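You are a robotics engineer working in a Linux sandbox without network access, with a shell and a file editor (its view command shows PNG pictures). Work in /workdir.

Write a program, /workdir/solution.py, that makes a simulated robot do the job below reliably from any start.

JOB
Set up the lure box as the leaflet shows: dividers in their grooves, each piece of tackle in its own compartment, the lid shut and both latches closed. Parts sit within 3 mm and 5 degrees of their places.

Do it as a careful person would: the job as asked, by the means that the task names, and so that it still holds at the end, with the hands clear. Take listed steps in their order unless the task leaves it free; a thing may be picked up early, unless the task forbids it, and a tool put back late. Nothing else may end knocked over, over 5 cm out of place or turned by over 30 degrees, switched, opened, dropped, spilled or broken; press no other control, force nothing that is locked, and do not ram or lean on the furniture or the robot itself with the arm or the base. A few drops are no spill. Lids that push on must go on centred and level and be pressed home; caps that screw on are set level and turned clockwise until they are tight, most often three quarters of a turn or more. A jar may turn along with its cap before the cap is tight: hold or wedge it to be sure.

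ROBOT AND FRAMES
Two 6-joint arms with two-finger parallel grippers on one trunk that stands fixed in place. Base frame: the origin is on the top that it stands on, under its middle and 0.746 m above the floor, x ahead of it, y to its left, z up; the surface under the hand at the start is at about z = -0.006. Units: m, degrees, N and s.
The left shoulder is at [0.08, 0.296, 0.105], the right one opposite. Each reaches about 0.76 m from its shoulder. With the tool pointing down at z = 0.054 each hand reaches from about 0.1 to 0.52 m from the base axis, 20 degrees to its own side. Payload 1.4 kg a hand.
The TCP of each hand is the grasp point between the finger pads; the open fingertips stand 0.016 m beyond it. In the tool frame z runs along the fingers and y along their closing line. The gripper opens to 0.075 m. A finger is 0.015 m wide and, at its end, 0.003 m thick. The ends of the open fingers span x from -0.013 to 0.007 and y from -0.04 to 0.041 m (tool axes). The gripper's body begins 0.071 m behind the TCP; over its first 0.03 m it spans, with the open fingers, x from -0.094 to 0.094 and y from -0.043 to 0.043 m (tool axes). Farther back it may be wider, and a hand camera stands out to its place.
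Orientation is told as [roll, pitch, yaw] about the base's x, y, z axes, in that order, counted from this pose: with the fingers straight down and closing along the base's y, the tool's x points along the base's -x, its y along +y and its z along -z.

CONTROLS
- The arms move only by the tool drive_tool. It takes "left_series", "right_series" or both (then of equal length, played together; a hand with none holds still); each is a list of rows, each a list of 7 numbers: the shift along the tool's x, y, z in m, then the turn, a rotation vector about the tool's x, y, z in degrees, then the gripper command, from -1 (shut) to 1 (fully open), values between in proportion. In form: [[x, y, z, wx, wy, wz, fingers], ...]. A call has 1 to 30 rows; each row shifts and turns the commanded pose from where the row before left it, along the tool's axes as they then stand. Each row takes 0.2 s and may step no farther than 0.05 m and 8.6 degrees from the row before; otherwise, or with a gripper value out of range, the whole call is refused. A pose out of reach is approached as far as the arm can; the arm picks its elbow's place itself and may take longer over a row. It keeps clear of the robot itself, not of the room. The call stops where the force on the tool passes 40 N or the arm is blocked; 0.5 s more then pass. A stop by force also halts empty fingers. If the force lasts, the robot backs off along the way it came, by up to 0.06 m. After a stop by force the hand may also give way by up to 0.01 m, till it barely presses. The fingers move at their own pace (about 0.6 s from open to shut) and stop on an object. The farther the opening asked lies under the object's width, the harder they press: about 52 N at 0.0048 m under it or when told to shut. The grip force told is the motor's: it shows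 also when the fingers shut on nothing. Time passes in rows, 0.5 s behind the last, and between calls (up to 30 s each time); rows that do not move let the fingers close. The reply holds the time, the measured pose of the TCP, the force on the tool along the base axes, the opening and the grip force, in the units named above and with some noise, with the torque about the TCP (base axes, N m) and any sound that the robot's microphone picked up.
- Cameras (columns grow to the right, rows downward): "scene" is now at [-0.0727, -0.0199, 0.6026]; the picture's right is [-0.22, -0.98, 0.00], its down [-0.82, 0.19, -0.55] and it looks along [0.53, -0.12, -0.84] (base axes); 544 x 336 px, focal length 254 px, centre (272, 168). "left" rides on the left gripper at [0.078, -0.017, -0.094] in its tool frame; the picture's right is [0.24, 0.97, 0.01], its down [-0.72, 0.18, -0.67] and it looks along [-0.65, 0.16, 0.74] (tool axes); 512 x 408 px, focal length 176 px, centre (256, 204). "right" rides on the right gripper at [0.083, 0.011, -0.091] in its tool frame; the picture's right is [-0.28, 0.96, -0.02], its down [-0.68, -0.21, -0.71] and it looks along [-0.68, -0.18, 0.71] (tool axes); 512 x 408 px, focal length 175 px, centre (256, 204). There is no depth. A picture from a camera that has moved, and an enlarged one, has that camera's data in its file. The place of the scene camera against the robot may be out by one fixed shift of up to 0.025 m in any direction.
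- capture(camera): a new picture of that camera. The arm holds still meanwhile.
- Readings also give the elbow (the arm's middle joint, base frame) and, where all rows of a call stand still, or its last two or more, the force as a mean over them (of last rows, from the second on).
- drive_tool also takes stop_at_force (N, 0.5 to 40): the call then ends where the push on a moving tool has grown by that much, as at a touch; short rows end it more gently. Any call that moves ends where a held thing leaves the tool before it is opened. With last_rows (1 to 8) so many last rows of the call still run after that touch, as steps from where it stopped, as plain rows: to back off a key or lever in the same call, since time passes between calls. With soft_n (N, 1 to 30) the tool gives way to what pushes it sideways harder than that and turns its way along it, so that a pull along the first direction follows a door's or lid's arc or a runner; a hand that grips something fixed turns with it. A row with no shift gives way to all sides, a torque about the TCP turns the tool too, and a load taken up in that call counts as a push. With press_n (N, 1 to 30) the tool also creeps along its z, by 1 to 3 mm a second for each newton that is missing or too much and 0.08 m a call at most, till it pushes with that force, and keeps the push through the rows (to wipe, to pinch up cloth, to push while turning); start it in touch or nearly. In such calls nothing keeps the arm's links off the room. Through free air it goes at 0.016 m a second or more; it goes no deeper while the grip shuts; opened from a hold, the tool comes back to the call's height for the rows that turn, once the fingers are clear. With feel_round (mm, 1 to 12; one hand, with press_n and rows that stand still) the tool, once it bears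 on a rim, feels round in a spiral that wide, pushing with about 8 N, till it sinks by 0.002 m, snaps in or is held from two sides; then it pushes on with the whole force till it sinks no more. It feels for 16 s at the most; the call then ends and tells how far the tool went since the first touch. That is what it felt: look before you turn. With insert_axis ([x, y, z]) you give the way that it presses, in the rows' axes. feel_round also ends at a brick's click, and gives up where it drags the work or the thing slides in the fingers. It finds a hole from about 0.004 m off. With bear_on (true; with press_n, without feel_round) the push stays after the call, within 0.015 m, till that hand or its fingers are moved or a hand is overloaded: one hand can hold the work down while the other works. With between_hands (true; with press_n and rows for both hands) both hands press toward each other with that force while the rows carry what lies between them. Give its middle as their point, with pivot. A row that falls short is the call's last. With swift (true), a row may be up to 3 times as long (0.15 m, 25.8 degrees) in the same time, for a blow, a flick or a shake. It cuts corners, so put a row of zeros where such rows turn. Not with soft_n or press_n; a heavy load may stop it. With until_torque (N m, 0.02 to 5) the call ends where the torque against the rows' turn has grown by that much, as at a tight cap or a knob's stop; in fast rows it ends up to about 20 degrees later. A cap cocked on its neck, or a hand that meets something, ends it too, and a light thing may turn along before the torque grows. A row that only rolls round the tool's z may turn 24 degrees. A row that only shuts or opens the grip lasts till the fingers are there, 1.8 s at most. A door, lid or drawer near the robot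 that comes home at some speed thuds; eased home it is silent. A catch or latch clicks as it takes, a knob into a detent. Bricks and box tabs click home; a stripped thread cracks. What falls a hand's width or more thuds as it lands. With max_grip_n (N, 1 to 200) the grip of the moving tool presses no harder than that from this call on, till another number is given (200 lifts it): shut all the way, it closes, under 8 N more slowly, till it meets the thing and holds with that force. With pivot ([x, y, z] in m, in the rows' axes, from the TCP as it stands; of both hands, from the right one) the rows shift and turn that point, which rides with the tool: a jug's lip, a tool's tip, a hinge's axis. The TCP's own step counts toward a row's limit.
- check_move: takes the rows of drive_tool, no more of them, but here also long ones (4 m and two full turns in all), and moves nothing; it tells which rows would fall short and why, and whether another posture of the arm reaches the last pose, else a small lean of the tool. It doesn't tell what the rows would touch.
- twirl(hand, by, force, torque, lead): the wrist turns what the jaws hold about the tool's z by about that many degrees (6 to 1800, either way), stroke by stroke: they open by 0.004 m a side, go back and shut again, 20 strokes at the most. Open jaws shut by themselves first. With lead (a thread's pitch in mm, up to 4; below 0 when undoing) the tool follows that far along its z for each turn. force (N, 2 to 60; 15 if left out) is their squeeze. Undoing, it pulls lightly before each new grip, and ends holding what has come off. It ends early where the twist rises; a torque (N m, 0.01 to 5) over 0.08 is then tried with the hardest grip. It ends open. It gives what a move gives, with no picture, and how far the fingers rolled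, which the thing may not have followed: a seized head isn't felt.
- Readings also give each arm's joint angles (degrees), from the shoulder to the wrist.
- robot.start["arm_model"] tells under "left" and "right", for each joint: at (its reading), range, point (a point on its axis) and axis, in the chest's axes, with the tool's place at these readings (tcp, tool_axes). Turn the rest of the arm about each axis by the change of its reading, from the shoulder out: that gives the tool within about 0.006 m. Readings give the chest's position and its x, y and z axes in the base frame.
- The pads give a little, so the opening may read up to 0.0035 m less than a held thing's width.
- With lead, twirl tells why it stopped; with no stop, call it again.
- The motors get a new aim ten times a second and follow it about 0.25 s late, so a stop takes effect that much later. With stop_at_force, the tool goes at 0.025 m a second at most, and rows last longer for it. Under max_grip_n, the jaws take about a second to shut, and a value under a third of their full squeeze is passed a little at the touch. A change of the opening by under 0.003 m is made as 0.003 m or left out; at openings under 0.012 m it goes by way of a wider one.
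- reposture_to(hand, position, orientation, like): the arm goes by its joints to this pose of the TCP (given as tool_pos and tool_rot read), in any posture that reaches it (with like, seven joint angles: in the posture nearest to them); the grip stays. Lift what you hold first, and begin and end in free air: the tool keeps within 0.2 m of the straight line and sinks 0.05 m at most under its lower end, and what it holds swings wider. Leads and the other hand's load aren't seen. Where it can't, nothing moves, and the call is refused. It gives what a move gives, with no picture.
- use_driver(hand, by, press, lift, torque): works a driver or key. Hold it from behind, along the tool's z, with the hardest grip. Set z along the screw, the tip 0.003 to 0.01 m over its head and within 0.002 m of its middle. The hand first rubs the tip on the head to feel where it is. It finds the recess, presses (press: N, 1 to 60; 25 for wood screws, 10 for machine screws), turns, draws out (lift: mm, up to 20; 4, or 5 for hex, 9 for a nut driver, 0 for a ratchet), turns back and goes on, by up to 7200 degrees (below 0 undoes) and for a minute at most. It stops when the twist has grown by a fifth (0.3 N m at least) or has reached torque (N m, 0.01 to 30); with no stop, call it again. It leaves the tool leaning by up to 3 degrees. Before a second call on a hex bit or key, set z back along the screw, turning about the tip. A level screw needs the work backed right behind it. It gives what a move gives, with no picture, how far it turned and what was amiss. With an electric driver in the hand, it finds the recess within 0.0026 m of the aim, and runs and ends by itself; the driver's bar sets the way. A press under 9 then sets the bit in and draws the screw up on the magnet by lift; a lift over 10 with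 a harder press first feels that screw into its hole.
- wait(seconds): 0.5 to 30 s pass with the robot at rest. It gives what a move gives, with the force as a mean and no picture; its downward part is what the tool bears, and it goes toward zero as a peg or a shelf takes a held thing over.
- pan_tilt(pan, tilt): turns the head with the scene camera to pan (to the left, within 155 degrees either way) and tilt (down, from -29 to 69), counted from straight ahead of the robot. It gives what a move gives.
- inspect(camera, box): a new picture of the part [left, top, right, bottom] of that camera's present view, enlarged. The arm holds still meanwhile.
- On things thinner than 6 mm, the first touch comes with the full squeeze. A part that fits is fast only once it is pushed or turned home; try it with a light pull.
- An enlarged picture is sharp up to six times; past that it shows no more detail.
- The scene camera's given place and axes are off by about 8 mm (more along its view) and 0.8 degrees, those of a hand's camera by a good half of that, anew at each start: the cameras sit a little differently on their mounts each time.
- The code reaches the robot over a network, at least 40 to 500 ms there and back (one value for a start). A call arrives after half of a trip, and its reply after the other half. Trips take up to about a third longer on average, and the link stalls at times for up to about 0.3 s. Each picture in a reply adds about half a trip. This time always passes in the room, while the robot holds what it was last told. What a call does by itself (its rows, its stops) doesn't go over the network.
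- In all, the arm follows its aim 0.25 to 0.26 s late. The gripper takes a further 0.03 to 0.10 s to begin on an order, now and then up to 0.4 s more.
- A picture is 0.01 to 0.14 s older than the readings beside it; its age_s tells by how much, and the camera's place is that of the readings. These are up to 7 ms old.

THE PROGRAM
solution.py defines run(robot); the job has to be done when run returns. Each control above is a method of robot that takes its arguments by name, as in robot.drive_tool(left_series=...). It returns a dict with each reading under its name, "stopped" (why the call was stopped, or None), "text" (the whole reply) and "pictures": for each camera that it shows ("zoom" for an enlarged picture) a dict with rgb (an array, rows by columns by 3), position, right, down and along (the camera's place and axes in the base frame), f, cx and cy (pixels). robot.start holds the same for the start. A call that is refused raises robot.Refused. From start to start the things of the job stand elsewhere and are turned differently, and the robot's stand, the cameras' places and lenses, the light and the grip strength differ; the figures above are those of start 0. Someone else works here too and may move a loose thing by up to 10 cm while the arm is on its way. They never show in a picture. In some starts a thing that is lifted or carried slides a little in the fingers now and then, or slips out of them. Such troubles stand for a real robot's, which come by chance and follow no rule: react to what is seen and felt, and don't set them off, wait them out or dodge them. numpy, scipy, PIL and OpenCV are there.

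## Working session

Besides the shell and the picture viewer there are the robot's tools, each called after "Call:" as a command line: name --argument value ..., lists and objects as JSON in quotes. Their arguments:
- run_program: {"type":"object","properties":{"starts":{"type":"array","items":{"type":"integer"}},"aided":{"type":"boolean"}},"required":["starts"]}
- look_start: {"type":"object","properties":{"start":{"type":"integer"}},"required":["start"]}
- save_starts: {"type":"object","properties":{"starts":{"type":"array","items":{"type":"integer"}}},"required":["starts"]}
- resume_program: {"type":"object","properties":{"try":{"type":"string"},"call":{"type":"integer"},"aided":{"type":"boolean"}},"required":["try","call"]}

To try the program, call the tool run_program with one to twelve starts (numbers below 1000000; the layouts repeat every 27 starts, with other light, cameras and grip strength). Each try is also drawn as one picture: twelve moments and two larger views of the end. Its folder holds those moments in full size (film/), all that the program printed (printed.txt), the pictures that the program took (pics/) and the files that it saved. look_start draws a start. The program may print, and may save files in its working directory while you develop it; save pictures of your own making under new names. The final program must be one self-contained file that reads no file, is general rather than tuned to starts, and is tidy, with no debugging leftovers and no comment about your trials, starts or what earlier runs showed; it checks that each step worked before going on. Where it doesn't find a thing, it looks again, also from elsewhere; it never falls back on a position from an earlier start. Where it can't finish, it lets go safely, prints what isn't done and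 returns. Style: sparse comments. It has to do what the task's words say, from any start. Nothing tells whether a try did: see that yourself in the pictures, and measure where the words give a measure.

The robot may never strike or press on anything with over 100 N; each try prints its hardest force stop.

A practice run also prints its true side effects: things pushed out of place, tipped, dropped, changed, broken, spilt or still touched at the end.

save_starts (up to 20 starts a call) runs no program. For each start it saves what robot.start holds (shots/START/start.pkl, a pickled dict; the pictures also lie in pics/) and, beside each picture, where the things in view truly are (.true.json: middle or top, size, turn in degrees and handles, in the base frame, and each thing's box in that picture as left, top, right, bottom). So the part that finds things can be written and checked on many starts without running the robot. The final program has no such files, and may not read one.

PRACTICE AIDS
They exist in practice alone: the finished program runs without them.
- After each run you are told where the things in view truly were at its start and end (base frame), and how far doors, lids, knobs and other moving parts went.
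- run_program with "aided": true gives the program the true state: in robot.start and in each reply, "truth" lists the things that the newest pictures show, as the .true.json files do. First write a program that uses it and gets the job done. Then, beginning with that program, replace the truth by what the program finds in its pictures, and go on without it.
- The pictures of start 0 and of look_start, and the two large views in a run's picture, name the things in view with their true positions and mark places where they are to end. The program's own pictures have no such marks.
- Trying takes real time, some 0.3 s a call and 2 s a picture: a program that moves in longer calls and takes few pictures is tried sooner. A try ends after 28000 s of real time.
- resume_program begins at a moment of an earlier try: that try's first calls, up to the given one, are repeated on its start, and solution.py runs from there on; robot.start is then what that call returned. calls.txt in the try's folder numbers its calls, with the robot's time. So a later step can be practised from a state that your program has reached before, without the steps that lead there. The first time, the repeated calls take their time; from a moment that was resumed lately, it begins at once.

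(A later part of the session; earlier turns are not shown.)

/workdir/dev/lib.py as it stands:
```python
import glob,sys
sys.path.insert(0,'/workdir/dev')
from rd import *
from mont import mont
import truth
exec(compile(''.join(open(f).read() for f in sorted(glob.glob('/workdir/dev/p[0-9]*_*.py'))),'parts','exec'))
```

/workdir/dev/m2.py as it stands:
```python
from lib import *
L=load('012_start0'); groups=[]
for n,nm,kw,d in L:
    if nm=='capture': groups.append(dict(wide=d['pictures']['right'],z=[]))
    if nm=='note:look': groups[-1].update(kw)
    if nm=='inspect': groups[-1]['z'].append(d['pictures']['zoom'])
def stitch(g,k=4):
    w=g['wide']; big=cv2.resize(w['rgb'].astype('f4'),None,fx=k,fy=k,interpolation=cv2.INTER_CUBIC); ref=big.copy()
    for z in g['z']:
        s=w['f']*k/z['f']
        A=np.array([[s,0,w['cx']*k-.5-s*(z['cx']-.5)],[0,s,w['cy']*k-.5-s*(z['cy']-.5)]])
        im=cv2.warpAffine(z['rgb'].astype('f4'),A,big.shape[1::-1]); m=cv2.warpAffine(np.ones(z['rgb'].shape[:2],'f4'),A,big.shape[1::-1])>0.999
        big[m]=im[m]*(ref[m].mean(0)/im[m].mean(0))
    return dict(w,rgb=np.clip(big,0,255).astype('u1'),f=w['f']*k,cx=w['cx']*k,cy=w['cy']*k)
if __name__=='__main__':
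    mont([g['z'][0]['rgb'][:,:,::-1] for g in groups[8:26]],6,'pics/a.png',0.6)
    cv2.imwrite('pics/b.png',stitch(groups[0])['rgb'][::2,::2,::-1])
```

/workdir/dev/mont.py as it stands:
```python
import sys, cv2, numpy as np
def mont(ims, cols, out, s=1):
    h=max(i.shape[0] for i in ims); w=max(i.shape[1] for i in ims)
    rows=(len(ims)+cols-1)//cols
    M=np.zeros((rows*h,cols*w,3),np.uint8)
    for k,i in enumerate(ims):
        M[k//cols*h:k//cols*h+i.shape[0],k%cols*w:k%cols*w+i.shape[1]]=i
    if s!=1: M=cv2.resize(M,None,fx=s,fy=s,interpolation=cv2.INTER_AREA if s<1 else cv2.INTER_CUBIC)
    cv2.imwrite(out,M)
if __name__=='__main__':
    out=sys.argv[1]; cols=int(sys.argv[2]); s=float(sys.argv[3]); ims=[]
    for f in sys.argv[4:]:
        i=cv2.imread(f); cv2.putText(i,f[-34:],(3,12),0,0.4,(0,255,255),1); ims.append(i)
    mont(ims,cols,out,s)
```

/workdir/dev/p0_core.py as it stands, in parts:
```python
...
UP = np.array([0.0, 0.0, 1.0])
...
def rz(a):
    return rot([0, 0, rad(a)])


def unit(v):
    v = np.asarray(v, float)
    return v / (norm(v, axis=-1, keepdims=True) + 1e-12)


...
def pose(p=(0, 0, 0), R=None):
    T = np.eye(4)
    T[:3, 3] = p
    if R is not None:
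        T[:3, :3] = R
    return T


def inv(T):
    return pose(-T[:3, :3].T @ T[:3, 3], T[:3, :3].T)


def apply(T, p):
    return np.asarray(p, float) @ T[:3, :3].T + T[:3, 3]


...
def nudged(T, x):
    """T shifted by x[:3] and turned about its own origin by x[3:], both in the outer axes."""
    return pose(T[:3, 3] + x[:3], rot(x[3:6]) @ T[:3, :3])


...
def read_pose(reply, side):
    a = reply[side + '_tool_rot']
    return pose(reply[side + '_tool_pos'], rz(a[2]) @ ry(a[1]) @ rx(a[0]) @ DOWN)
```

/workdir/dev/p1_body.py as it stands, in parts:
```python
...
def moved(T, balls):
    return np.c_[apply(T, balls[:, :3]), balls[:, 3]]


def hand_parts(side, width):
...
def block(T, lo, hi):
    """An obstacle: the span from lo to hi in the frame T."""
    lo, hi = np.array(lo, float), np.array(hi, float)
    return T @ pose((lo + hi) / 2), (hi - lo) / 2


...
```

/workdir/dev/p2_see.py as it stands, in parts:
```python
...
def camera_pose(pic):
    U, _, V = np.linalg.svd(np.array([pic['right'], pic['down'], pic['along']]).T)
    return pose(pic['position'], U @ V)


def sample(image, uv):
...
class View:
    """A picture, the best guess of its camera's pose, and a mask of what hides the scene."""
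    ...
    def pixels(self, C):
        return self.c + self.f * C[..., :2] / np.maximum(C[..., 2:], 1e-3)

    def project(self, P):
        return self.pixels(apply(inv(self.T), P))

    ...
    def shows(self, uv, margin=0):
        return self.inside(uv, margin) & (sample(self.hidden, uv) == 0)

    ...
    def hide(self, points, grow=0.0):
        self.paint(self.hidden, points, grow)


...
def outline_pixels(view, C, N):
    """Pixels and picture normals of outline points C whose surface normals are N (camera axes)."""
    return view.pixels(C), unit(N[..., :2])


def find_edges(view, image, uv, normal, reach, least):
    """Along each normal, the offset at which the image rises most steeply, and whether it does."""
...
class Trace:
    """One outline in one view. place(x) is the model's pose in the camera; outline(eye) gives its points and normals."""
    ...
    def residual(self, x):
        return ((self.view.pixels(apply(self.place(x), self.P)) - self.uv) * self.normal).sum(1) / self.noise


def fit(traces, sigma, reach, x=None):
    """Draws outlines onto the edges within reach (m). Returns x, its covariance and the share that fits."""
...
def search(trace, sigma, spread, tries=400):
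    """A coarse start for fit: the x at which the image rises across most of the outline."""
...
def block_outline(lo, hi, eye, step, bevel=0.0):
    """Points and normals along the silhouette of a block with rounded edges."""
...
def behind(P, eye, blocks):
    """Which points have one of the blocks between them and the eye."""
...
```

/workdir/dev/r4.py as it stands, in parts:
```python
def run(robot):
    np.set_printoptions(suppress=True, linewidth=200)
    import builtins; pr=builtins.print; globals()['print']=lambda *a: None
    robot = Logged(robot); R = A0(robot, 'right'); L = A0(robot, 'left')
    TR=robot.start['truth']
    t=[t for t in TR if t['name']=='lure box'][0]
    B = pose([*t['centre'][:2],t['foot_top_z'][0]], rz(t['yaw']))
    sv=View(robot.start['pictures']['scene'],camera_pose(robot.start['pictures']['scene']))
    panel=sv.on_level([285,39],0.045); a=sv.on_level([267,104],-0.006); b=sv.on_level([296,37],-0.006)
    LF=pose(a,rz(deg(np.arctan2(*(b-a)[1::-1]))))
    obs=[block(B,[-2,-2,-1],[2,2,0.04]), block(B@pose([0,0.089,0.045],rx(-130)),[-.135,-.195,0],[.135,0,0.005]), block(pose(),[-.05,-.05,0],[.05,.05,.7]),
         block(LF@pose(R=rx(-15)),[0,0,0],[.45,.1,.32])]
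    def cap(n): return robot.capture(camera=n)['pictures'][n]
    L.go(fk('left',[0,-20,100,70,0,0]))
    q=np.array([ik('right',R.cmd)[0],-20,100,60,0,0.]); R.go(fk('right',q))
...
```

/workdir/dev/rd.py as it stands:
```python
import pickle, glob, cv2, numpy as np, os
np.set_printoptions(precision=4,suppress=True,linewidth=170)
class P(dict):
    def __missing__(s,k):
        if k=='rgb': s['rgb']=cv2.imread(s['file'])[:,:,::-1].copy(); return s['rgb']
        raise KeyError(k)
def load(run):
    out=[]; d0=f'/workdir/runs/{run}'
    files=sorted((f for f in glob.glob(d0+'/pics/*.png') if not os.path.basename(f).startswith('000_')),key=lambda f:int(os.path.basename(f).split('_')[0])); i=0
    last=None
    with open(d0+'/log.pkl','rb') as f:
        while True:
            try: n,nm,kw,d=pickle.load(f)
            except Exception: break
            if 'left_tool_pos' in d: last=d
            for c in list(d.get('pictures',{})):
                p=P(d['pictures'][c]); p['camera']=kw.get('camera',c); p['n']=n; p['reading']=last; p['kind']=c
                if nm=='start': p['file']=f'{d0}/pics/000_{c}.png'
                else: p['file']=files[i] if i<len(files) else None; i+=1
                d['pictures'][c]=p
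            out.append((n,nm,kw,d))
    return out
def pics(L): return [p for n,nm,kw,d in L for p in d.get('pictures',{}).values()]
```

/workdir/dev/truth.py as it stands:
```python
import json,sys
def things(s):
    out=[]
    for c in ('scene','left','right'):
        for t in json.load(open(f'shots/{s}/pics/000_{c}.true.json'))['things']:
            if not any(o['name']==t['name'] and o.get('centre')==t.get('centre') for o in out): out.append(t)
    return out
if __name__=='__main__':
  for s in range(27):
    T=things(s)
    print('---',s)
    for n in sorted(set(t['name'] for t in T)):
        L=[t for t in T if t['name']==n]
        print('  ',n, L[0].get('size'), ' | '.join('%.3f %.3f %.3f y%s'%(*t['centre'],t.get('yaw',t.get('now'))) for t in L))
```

View /workdir/pics/a.png

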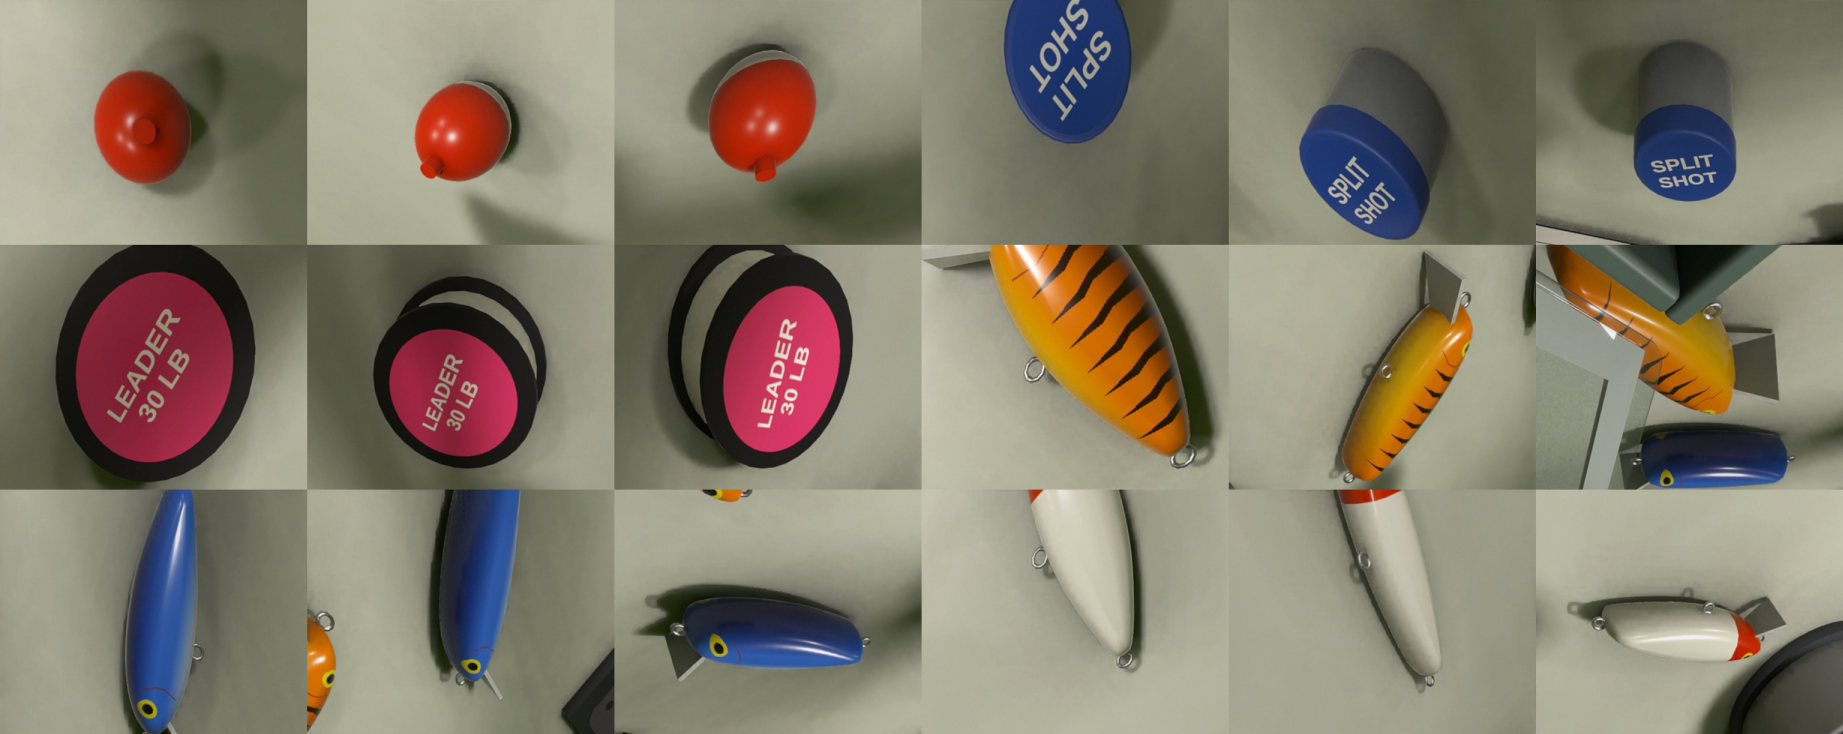

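View /workdir/pics/b.png

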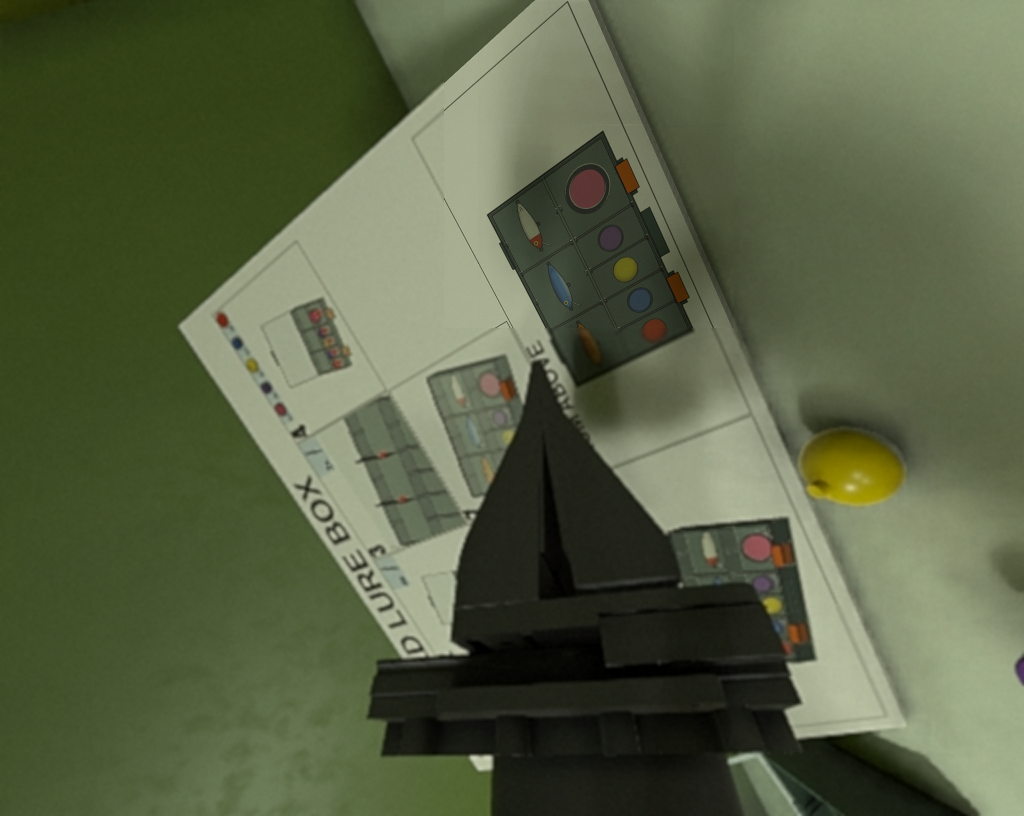

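```bash
cd /workdir && cat > dev/m3.py <<'EOF'
from m2 import *
im=stitch(groups[0])['rgb'][:,:,::-1]
src=np.float32([[579,385],[487,214],[604,131],[693,330]])*2
s=5; o=np.array([145,100])
dst=np.float32((np.array([[-135,-85],[135,-85],[135,85],[-135,85]])+o)*s)
w=cv2.warpPerspective(im,cv2.getPerspectiveTransform(src,dst),(290*s,210*s),flags=cv2.INTER_CUBIC)
w=np.clip(w*1.8,0,255).astype('u1')
for k in range(-140,141,10):
    x=(k+o[0])*s; cv2.line(w,(x,0),(x,12),(0,0,255)); cv2.putText(w,str(k),(x-10,25),0,0.35,(0,0,255))
    for j in range(-90,101,10): cv2.circle(w,(x,(j+o[1])*s),1,(0,255,255),-1)
for j in range(-90,101,10): cv2.putText(w,str(-j),(0,(j+o[1])*s+3),0,0.35,(0,0,255))
cv2.imwrite('pics/a.png',w)
EOF
cd dev && sed -i "s#'pics/#'/workdir/pics/#" m3.py && cd .. && PYTHONPATH=dev python dev/m3.py
```

```text
Traceback (most recent call last):
  File "/workdir/dev/m3.py", line 1, in <module>
    from m2 import *
  File "/workdir/dev/m2.py", line 1, in <module>
    from lib import *
  File "/workdir/dev/lib.py", line 3, in <module>
    from rd import *
  File "/workdir/dev/rd.py", line 1, in <module>
    import pickle, glob, cv2, numpy as np, os
ModuleNotFoundError: No module named 'cv2'
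```

View /workdir/pics/a.png

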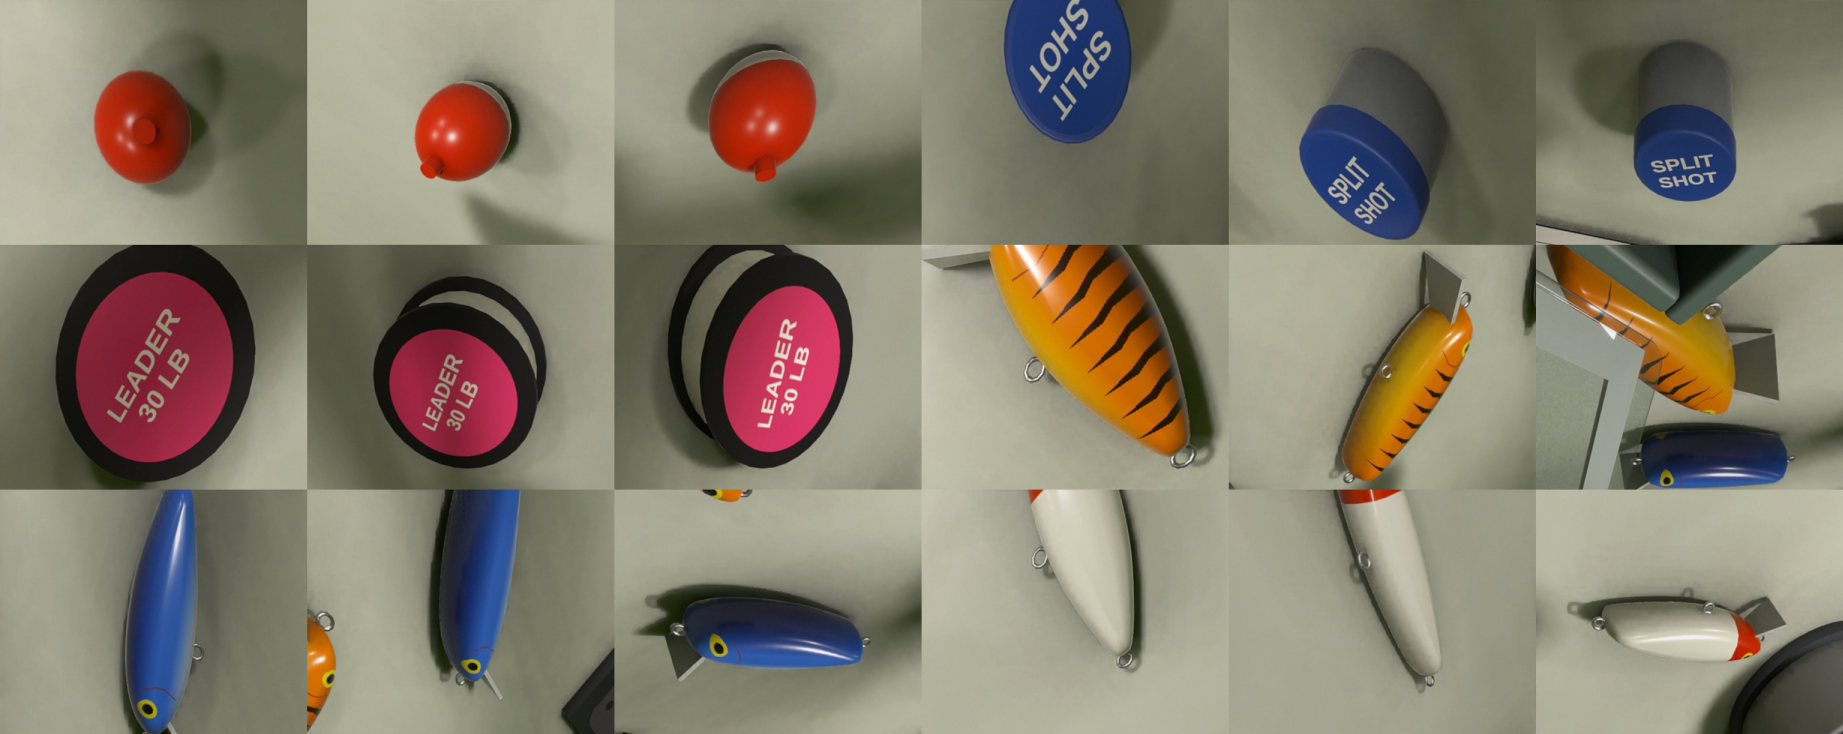

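```bash
cd /workdir && python dev/m3.py && echo ok
```

```text
ok
```

View /workdir/pics/a.png

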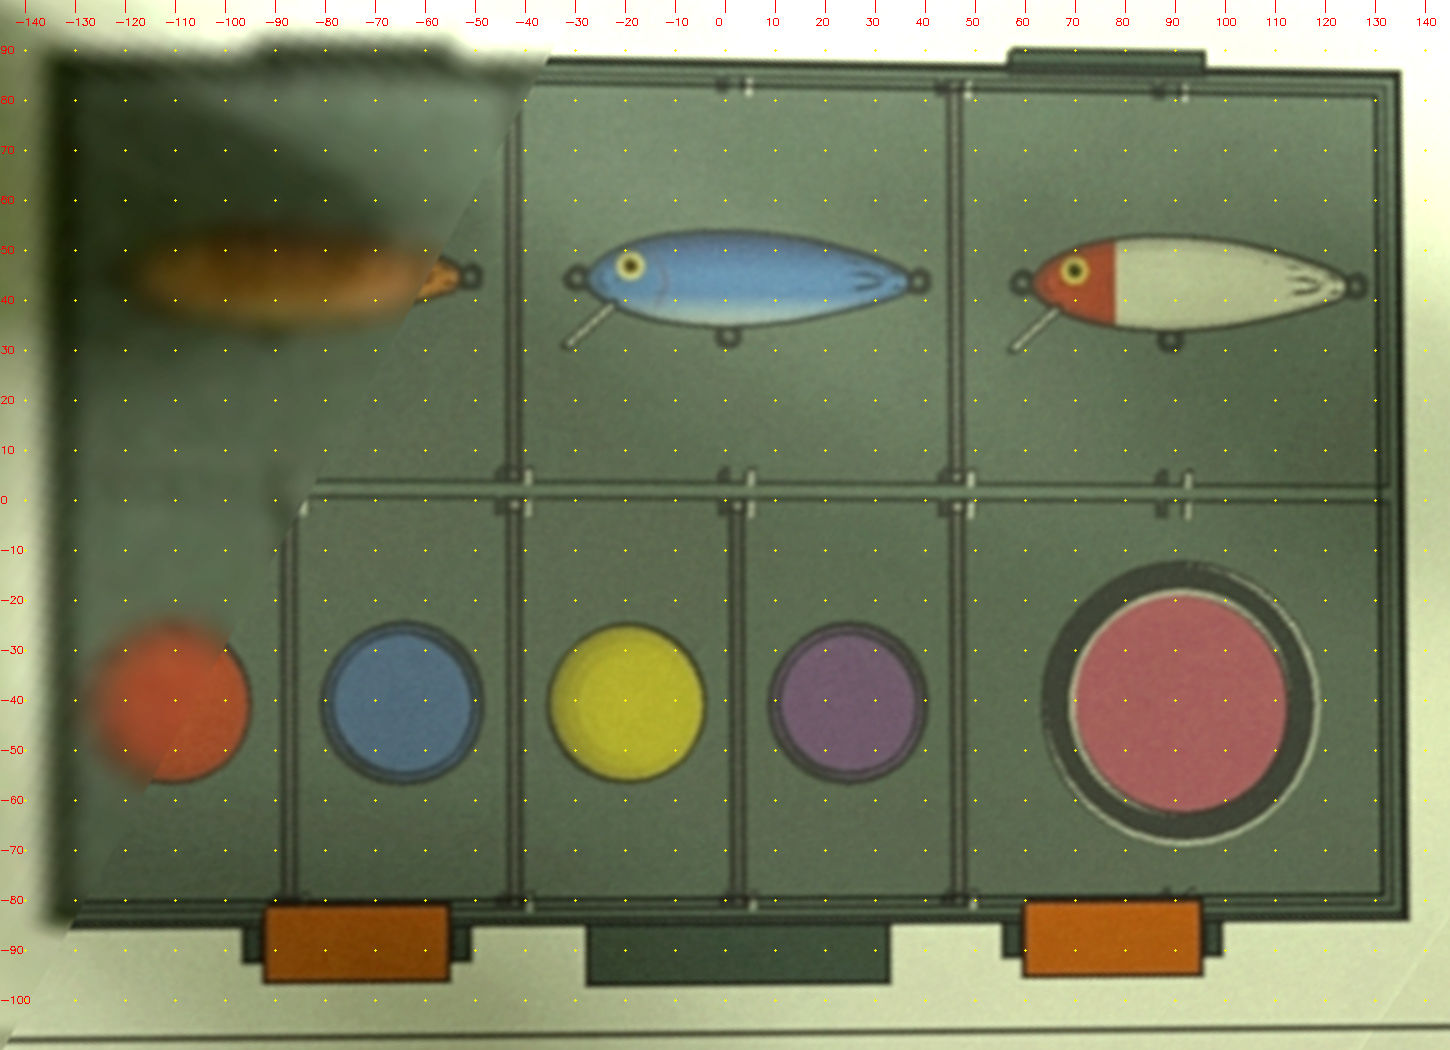

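```bash
cd /workdir && cat > dev/m4.py <<'EOF'
from m2 import *
import pickle
t=[t for t in truth.things(0) if t['name']=='lure box'][0]
B=pose([*t['centre'][:2],t['foot_top_z'][0]],rz(t['yaw']))@pose([0,0.002,0])
dims=np.array([0.135,0.0853,0.044])
def outline(eye):
    P,N=block_outline([-dims[0],-dims[1],0],dims,eye,0.003,0.0006)
    ob=[block(pose(),[x-.024,-.122,.015],[x+.024,-.0855,.04]) for x in(-.075,.075)]
    far=eye+(P-eye)*1.5
    k=~behind(far,eye,ob)&~((P[:,1]>0.08)&(P[:,2]>0.04))
    return P[k],N[k]
V=[]
for g in groups[2:8]:
    p=stitch(g); v=View(p,camera_pose(p)); T=read_pose(p['reading'],'right')
    for b in hand_parts('right',0)[:6]: v.hide(moved(T,b),0.008)
    X=inv(T)@v.T; tr=Trace(v,v.grey,2,lambda x: inv(nudged(T,x)@X)@B,outline); sg=[.008]*3+[.07]*3
    x=search(tr,sg,0.012); x,cov,sh=fit([tr],sg,0.004,x); v.T=inv(tr.place(x)); V.append(v); print(sh,v.T[:3,3],np.median(np.abs(tr.residual(x)))*tr.noise)
def rect(v,o,a,b,ra,rb,s=5000,gain=2.2):
    A,Bb=np.meshgrid(np.arange(ra[0],ra[1],1/s),np.arange(rb[1],rb[0],-1/s))
    im=np.clip(sample(v.rgb,v.project(np.array(o)+A[...,None]*np.array(a)+Bb[...,None]*np.array(b)))[:,:,::-1]*gain,0,255).astype('u1').copy()
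    st=0.01 if s<9000 else 0.005
    for i in range(int(np.ceil(ra[0]/st)),int(ra[1]/st)+1):
        x=int(round((i*st-ra[0])*s)); cv2.putText(im,'%d'%round(i*st*1e3),(x-8,10),0,0.35,(0,0,255))
        for j in range(int(np.ceil(rb[0]/st)),int(rb[1]/st)+1):
            y=int(round((rb[1]-j*st)*s)); cv2.circle(im,(x,y),1,(0,255,255),-1); cv2.putText(im,'%d'%round(j*st*1e3),(0,y+3),0,0.35,(0,0,255))
    return im
if __name__=='__main__':
    mont([v.rgb[:,:,::-1].astype('u1') for v in V],3,'pics/a.png',0.28)
EOF
python dev/m4.py
```

```text
0.7752808988764045 [ 0.0022 -0.0105  0.2333] 0.19196466262847442
0.9529411764705882 [ 0.0076 -0.1154  0.1827] 0.05227312530920626
0.96875 [-0.0449 -0.1647  0.1286] 0.03262702748237436
1.0 [-0.139  -0.0099  0.1739] 0.04995514671755809
0.7923076923076923 [-0.0819  0.052   0.1988] 0.2694734446486012
0.8360655737704918 [ 0.0603 -0.116   0.1874] 0.06378826620805
```

View /workdir/pics/a.png

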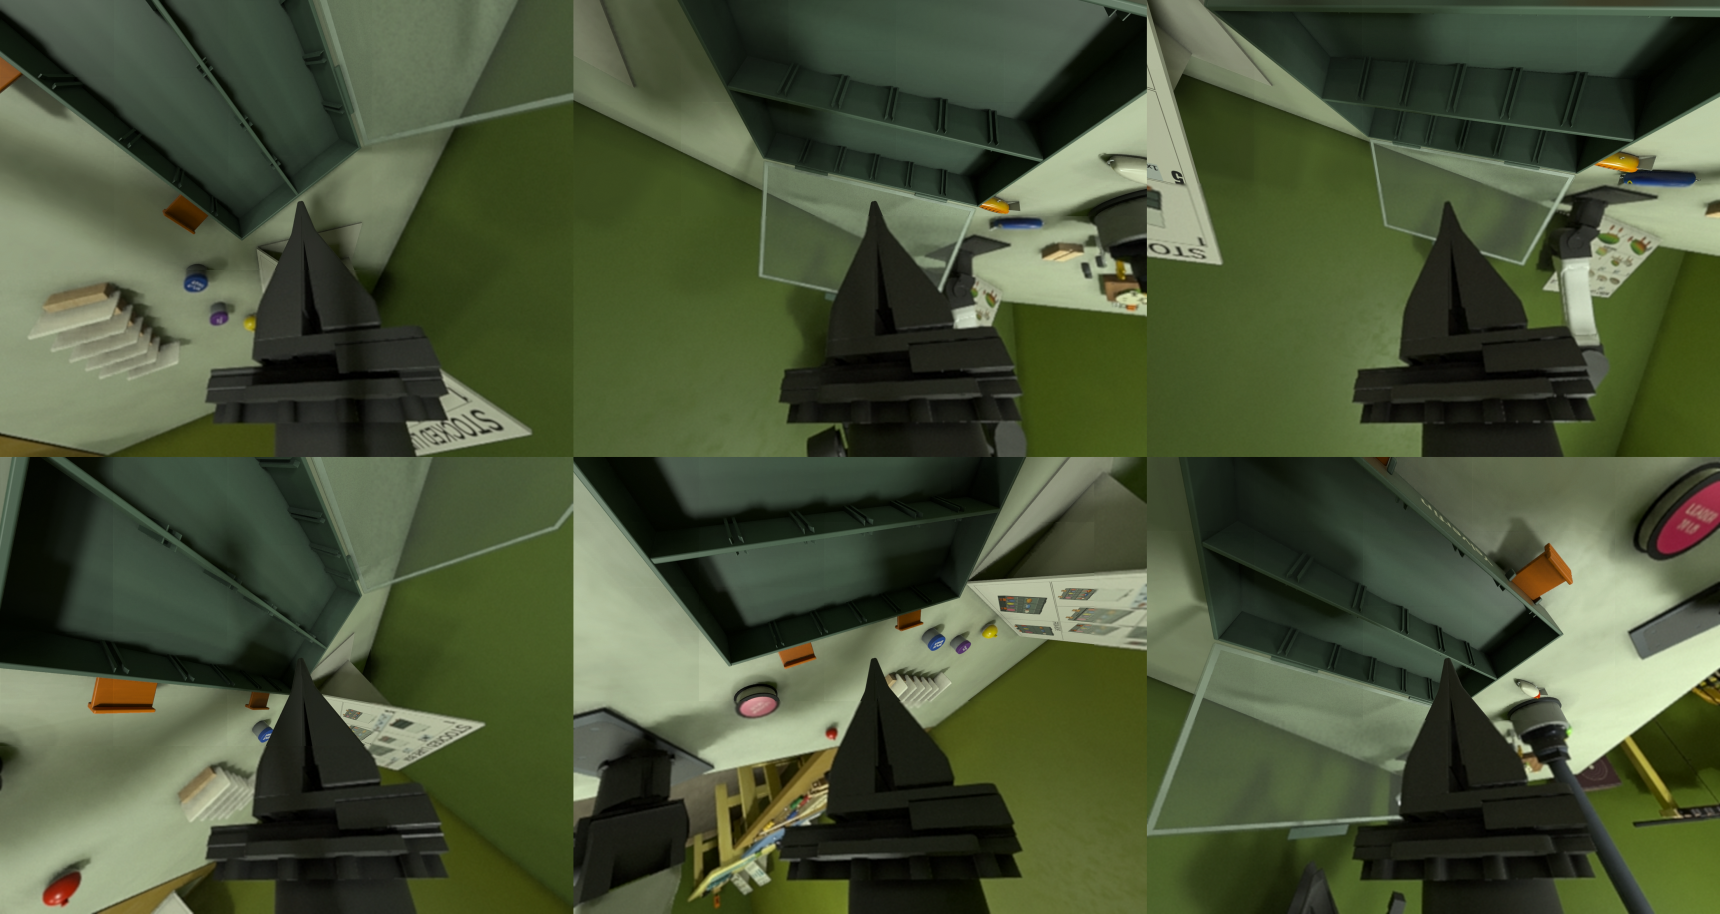

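```bash
cd /workdir && cat > dev/m5.py <<'EOF'
from m4 import *
# params: hy, h, wall, midhalf, midh, bevel
def model(g,eye,step=0.003):
    hy,h,w,m,mh,bv=g
    P,N=block_outline([-.135,-hy,0],[.135,hy,h],eye,step,bv)
    Ps,Ns=[P],[N]
    def line(a,b,out,n):
        a,b,out=np.array(a),np.array(b),np.array(out,float); p=np.linspace(a,b,n); d=unit(b-a)
        nn=unit(np.cross(d,eye-a)); nn*=np.sign(nn@out)
        Ps.append(p); Ns.append(np.tile(-nn,(n,1)))
    for s in (-1,1):
        line([-.13,s*(hy-w),h],[.13,s*(hy-w),h],[0,-s,0],80)
        line([-.13,s*m,mh],[.13,s*m,mh],[0,s,0],80)
        line([s*(.135-w),-.08,h],[s*(.135-w),.08,h],[-s,0,0],50)
    return np.vstack(Ps),np.vstack(Ns),len(P)
g=np.array([.085,.0445,.003,.0015,.0445,.0006])
def outl(eye):
    P,N,n=model(g,eye)
    ob=[block(pose(),[x-.024,-.122,.015],[x+.024,-.0855,.04]) for x in(-.075,.075)]
    k=~behind(eye+(P-eye)*1.5,eye,ob)&~((P[:,1]>0.08)&(P[:,2]>0.04)); k[n:]=True
    return P[k],N[k]
for v in V:
    M=inv(v.T); C=v.T.copy(); img=np.log(v.grey+10)*50
    tr=Trace(v,img,0.6,lambda x: inv(nudged(C,x)),outl)
    x,cov,sh=fit([tr],[.005]*3+[.03]*3,0.0012); v.T=nudged(C,x); print((x[:3]*1e3).round(1),sh,np.median(np.abs(tr.residual(x)))*tr.noise,np.sqrt(np.diag(cov))[:3]*1e3)
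ims=[rect(V[1],[0,-0.0015,0],[1,0,0],[0,0,1],(-.14,.14),(-.005,.052),6000),rect(V[2],[0,-0.0045,0],[1,0,0],[0,0,1],(-.14,.14),(-.005,.052),6000),
     rect(V[3],[0,0,0.0445],[1,0,0],[0,1,0],(-.14,0),(-.012,.012),12000)]
mont(ims,1,'pics/a.png')
EOF
python dev/m5.py | tail -6
```

```text
[11.1  4.5 -0.4] 0.7172619047619048 0.345933731919028 [0.2575 0.1327 0.0802]
[0.7 1.1 1.8] 0.7457627118644068 0.5823265740523211 [0.2027 0.0682 0.0537]
[-2.3  0.1 -0.3] 0.906 0.48704419039203617 [0.1298 0.0321 0.0545]
[-0.6  4.5  0.4] 0.7595238095238095 0.31484350231112734 [0.0451 0.0618 0.0444]
[1.7 0.5 2. ] 0.764172335600907 0.7472726348507581 [0.1825 0.0822 0.1418]
[ 2.4 -0.2 -0.8] 0.45662100456621 0.23031818489085015 [0.1701 0.0951 0.1052]
```

View /workdir/pics/a.png

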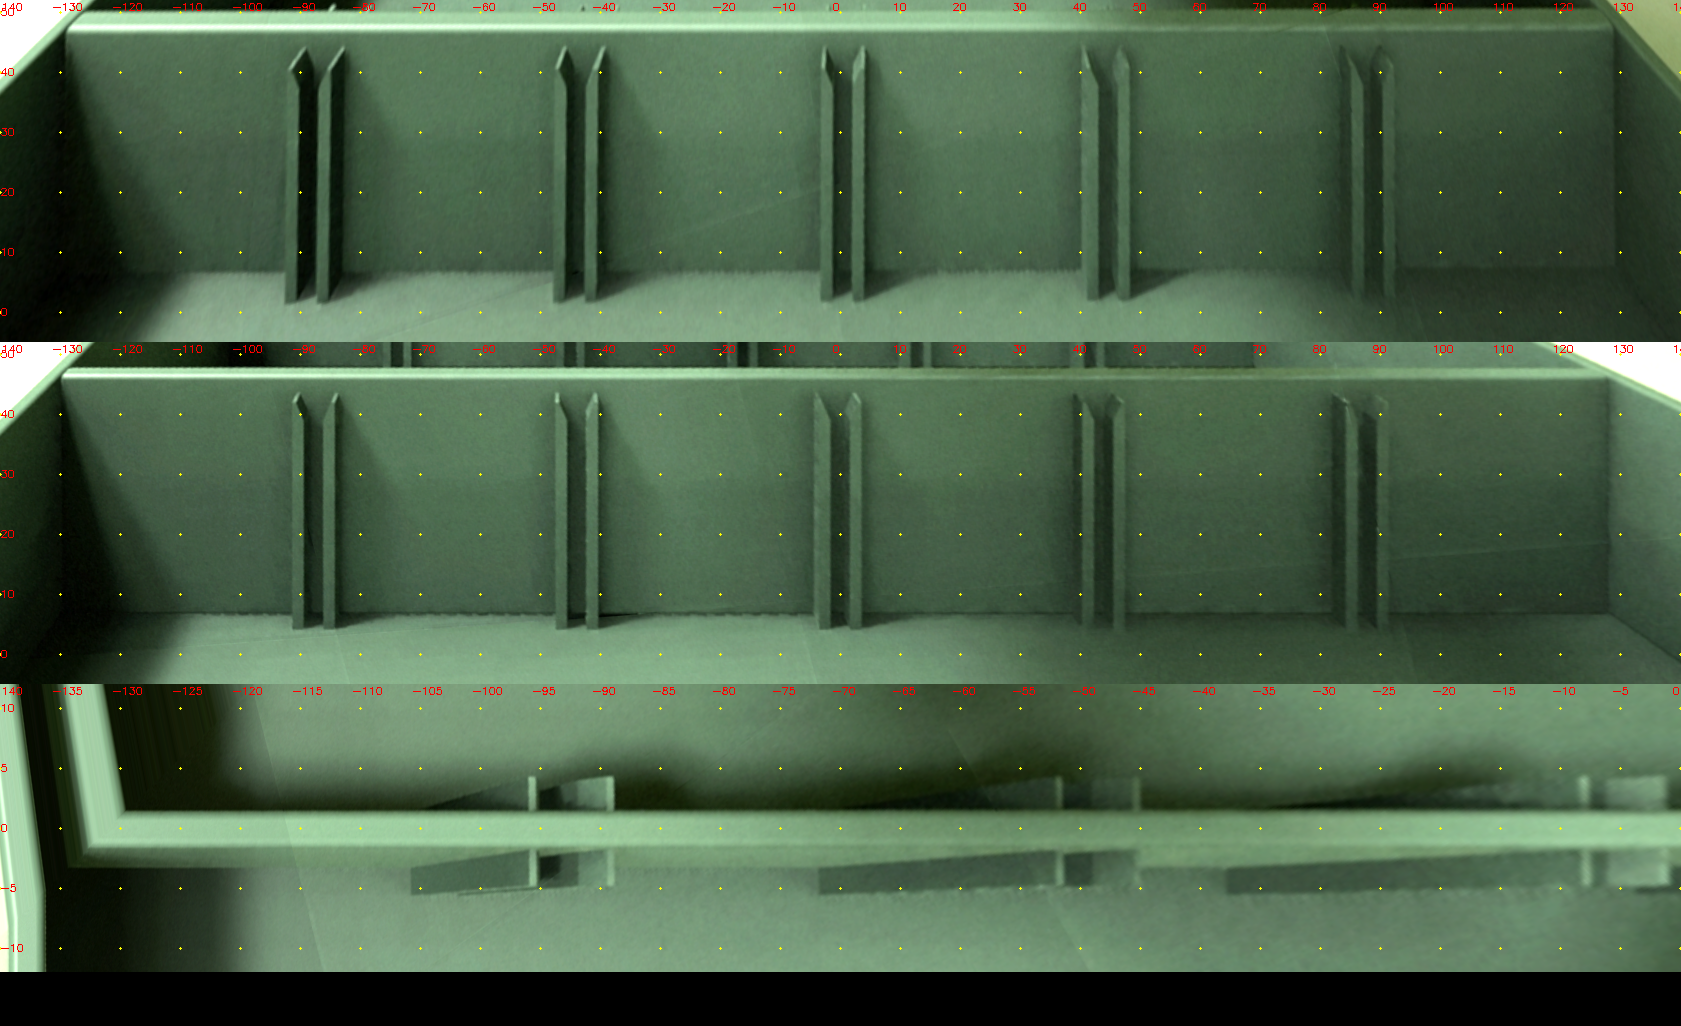

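```bash
cd /workdir && cat > dev/c4.py <<'EOF'
from lib import *
import pickle
D=pickle.load(open('dev/c1.pkl','rb'))
def model(g,eye,step=0.004):
    hy,h,w,m,mh,bv,z0=g[:7]
    P,N=block_outline([-.135,-hy,z0],[.135,hy,h],eye,step,bv)
    Ps,Ns,K=[P],[N],[np.where(P[:,2]<0.001,0,np.where(P[:,2]>h-.0012,1,2))]
    def line(a,b,out,n,k):
        out=np.array(out,float); a,b=np.array(a)-bv*(out+UP),np.array(b)-bv*(out+UP); p=np.linspace(a,b,n); d=unit(b-a)
        nn=unit(np.cross(d,eye-a)); nn*=np.sign(nn@out)
        if (eye-a)@out<-0.002: p=p+bv*nn
        else: p=p+g[7]*(out+UP); k+=1
        Ps.append(p); Ns.append(np.tile(-nn,(n,1))); K.append(np.full(n,k))
    for s in (-1,1):
        line([-.13,s*(hy-w),h],[.13,s*(hy-w),h],[0,-s,0],60,3)
        line([-.13,s*m,mh],[.13,s*m,mh],[0,s,0],60,5)
        line([s*(.135-w),-.08,h],[s*(.135-w),.08,h],[-s,0,0],40,3)
    return np.vstack(Ps),np.vstack(Ns),np.concatenate(K)
g=np.array([.085,.0445,.003,.0015,.0445,.0005,0,0.0004,0]); g0=g.copy(); sg=np.array([.002,.002,.001,.001,.002,.0003,.001,.0005,0.5])
def keep(P,K,eye):
    ob=[block(pose(),[x-.024,-.122,.015],[x+.024,-.0855,.04]) for x in(-.075,.075)]
    return (~behind(eye+(P-eye)*1.5,eye,ob)&~((P[:,1]>0.08)&(P[:,2]>0.04)))|(K>2)
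O=[]
for s in D:
    PP={p['n']:p for p in pics(load(f'011_start{s}'))}
    for o in D[s]:
        if o['sh']<0.8: continue
        p=PP[o['n']]; v=View(p,camera_pose(p))
        for b in hand_parts('right',p['reading']['right_gripper_width'])[:6]: v.hide(moved(o['T'],b),0.008)
        v.T=inv(o['M']); del v.rgb; v.hi=0; O.append(v)
import m4
for v in m4.V: v.hi=1; O.append(v)
for it in range(8):
    H=np.diag(1/sg**2); b=(g-g0)/sg**2; R=[];KK=[];HI=[]
    for v in O:
        eye=v.T[:3,3]; P,N,K=model(g,eye); M=inv(v.T); uv,nr=outline_pixels(v,apply(M,P),N@M[:3,:3].T)
        k=keep(P,K,eye)&v.shows(uv,3)&(apply(M,P)[:,2]>0.02)
        if not v.hi: k&=K<3
        off,good=find_edges(v,v.grey,uv[k],nr[k],(6 if it<3 else 3) if v.hi else 1.5,1 if v.hi else 3)
        k[k]=good; tgt=uv[k]+off[good,None]*nr[k]; nr=nr[k]
        def F(z):
            gg=g+z[6:]; Q=model(gg,eye)[0]
            if len(Q)!=len(k): Q=P
            return (((v.pixels(apply(inv(nudged(v.T,z[:6])),Q[k]))-tgt)*nr).sum(1)+gg[8])/0.2
        r=F(np.zeros(15)); J=np.array([(F(d)-r)/1e-7 for d in np.eye(15)*1e-7]).T; z=np.zeros(6)
        for sf in (10,5,2.5,2.5):
            w=1/(1+((r+J[:,:6]@z)/sf)**2)**2; A=J.T@(J*w[:,None]); c=J.T@(w*r); z=-np.linalg.solve(A[:6,:6]+np.eye(6)*1e3,c[:6])
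        Km=A[6:,:6]@np.linalg.inv(A[:6,:6]+np.eye(6)*1e3)
        H+=A[6:,6:]-Km@A[:6,6:]; b+=c[6:]-Km@c[:6]; R.append((r+J[:,:6]@z)*0.2); KK.append(K[k]); HI.append(np.full(k.sum(),v.hi)); v.T=nudged(v.T,z)
    g-=np.linalg.solve(H,b); R,KK,HI=map(np.concatenate,(R,KK,HI))
    print((g[:8]*1e3).round(2),g[8].round(2),[np.median(np.abs(R[(KK==k)&(HI==1)])).round(2).item() for k in range(7)],np.median(np.abs(R[HI==0])).round(2))
print(np.sqrt(np.diag(np.linalg.inv(H)))*1e3)
pickle.dump([v.T for v in m4.V],open('dev/c4.pkl','wb'))
EOF
python dev/c4.py 2>&1| tail -9
```

```text
[85.07 44.44  3.11  1.5  44.41  0.7   0.07  0.57] -0.16 [0.14, 0.22, 2.57, 0.36, 1.61, 0.37, 0.94] 0.08
[85.07 44.39  3.1   1.46 44.36  0.66  0.13  0.55] -0.25 [0.14, 0.25, 3.62, 0.4, 0.79, 0.33, 0.97] 0.08
[85.1  44.31  3.1   1.44 44.28  0.63  0.16  0.53] -0.3 [0.17, 0.24, 3.74, 0.39, 0.94, 0.38, 1.17] 0.08
[85.16 44.25  3.16  1.46 44.2   0.69  0.19  0.55] -0.33 [0.2, 0.24, 2.35, 0.4, 0.42, 0.23, 0.37] 0.09
[85.21 44.23  3.23  1.49 44.17  0.79  0.2   0.58] -0.36 [0.2, 0.27, 2.37, 0.4, 0.39, 0.25, 0.4] 0.09
[85.25 44.26  3.28  1.51 44.19  0.86  0.2   0.59] -0.39 [0.21, 0.3, 2.45, 0.36, 0.41, 0.24, 0.39] 0.09
[85.28 44.29  3.34  1.54 44.22  0.93  0.17  0.6 ] -0.42 [0.1, 0.34, 0.37, 0.29, 0.41, 0.21, 0.37] 0.08
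[85.32 44.36  3.43  1.57 44.28  1.03  0.14  0.61] -0.46 [0.07, 0.35, 0.39, 0.23, 0.35, 0.23, 0.37] 0.08
[ 0.0198  0.7945  0.0339  0.0168  0.7943  0.0578  0.7933  0.0373 31.5165]
```

```bash
cd /workdir && sed -e 's/find_edges(v,v.grey,/find_edges(v,(v.grey\/100)**2.2*100,/' -e 's/1 if v.hi else 3/0.5 if v.hi else 3/' -e 's/.0003,.001,.0005,0.5/.0003,.00001,.0005,0.5/' dev/c4.py > dev/c4b.py && python dev/c4b.py | tail -9
```

```text
[85.09 44.64  3.06  1.48 44.62  0.49 -0.    0.32] -0.05 [0.21, 0.21, 0.95, 0.47, 2.5, 0.66, 1.52] 0.07
[85.14 44.89  3.22  1.49 44.84  0.66 -0.    0.34] -0.16 [0.22, 0.22, 2.77, 0.33, 2.13, 0.55, 1.62] 0.07
[85.21 45.06  3.28  1.48 44.96  0.66 -0.    0.26] -0.26 [0.22, 0.2, 3.91, 0.39, 3.12, 0.3, 1.61] 0.07
[85.25 45.23  3.36  1.48 45.09  0.75 -0.    0.26] -0.35 [0.15, 0.21, 0.95, 0.28, 0.6, 0.24, 0.58] 0.08
[85.29 45.4   3.44  1.49 45.25  0.87 -0.    0.3 ] -0.43 [0.16, 0.21, 0.89, 0.34, 0.48, 0.19, 0.53] 0.08
[85.34 45.64  3.52  1.5  45.46  1.   -0.    0.38] -0.52 [0.16, 0.2, 0.49, 0.34, 0.42, 0.17, 0.47] 0.08
[85.38 45.68  3.56  1.5  45.48  1.07 -0.    0.41] -0.54 [0.16, 0.23, 1.34, 0.35, 0.47, 0.15, 0.39] 0.07
[85.41 45.79  3.58  1.5  45.57  1.12 -0.    0.45] -0.59 [0.11, 0.24, 0.44, 0.31, 0.5, 0.14, 0.44] 0.07
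[ 0.0204  0.0733  0.03    0.0162  0.069   0.0546  0.01    0.0386 33.71  ]
```

```bash
cd /workdir && cat > dev/m6.py <<'EOF'
from m4 import *
for v,T in zip(V,pickle.load(open('dev/c4.pkl','rb'))): v.T=T
def crop(v,p,r=70,k=3,gain=2):
    u=v.project(np.array(p)).astype(int); a=np.maximum(u-r,0); im=v.rgb[a[1]:a[1]+2*r,a[0]:a[0]+2*r,::-1]
    return cv2.resize(np.clip(255*(im/255)**0.6*1.3,0,255).astype('u1'),None,fx=k,fy=k,interpolation=cv2.INTER_CUBIC)
mont([crop(V[0],[.135,-.085,.044]),crop(V[0],[.135,0,.044]),crop(V[0],[.135,.085,.044]),crop(V[5],[-.135,-.085,.044]),crop(V[4],[-.135,-.085,.044]),crop(V[4],[-.135,0,.044]),
crop(V[5],[-.075,-.1,.03],140,1.5),crop(V[3],[-.075,-.1,.03],140,1.5)],4,'pics/a.png')
EOF
python dev/m6.py >/dev/null
```

```text
(no output)
```

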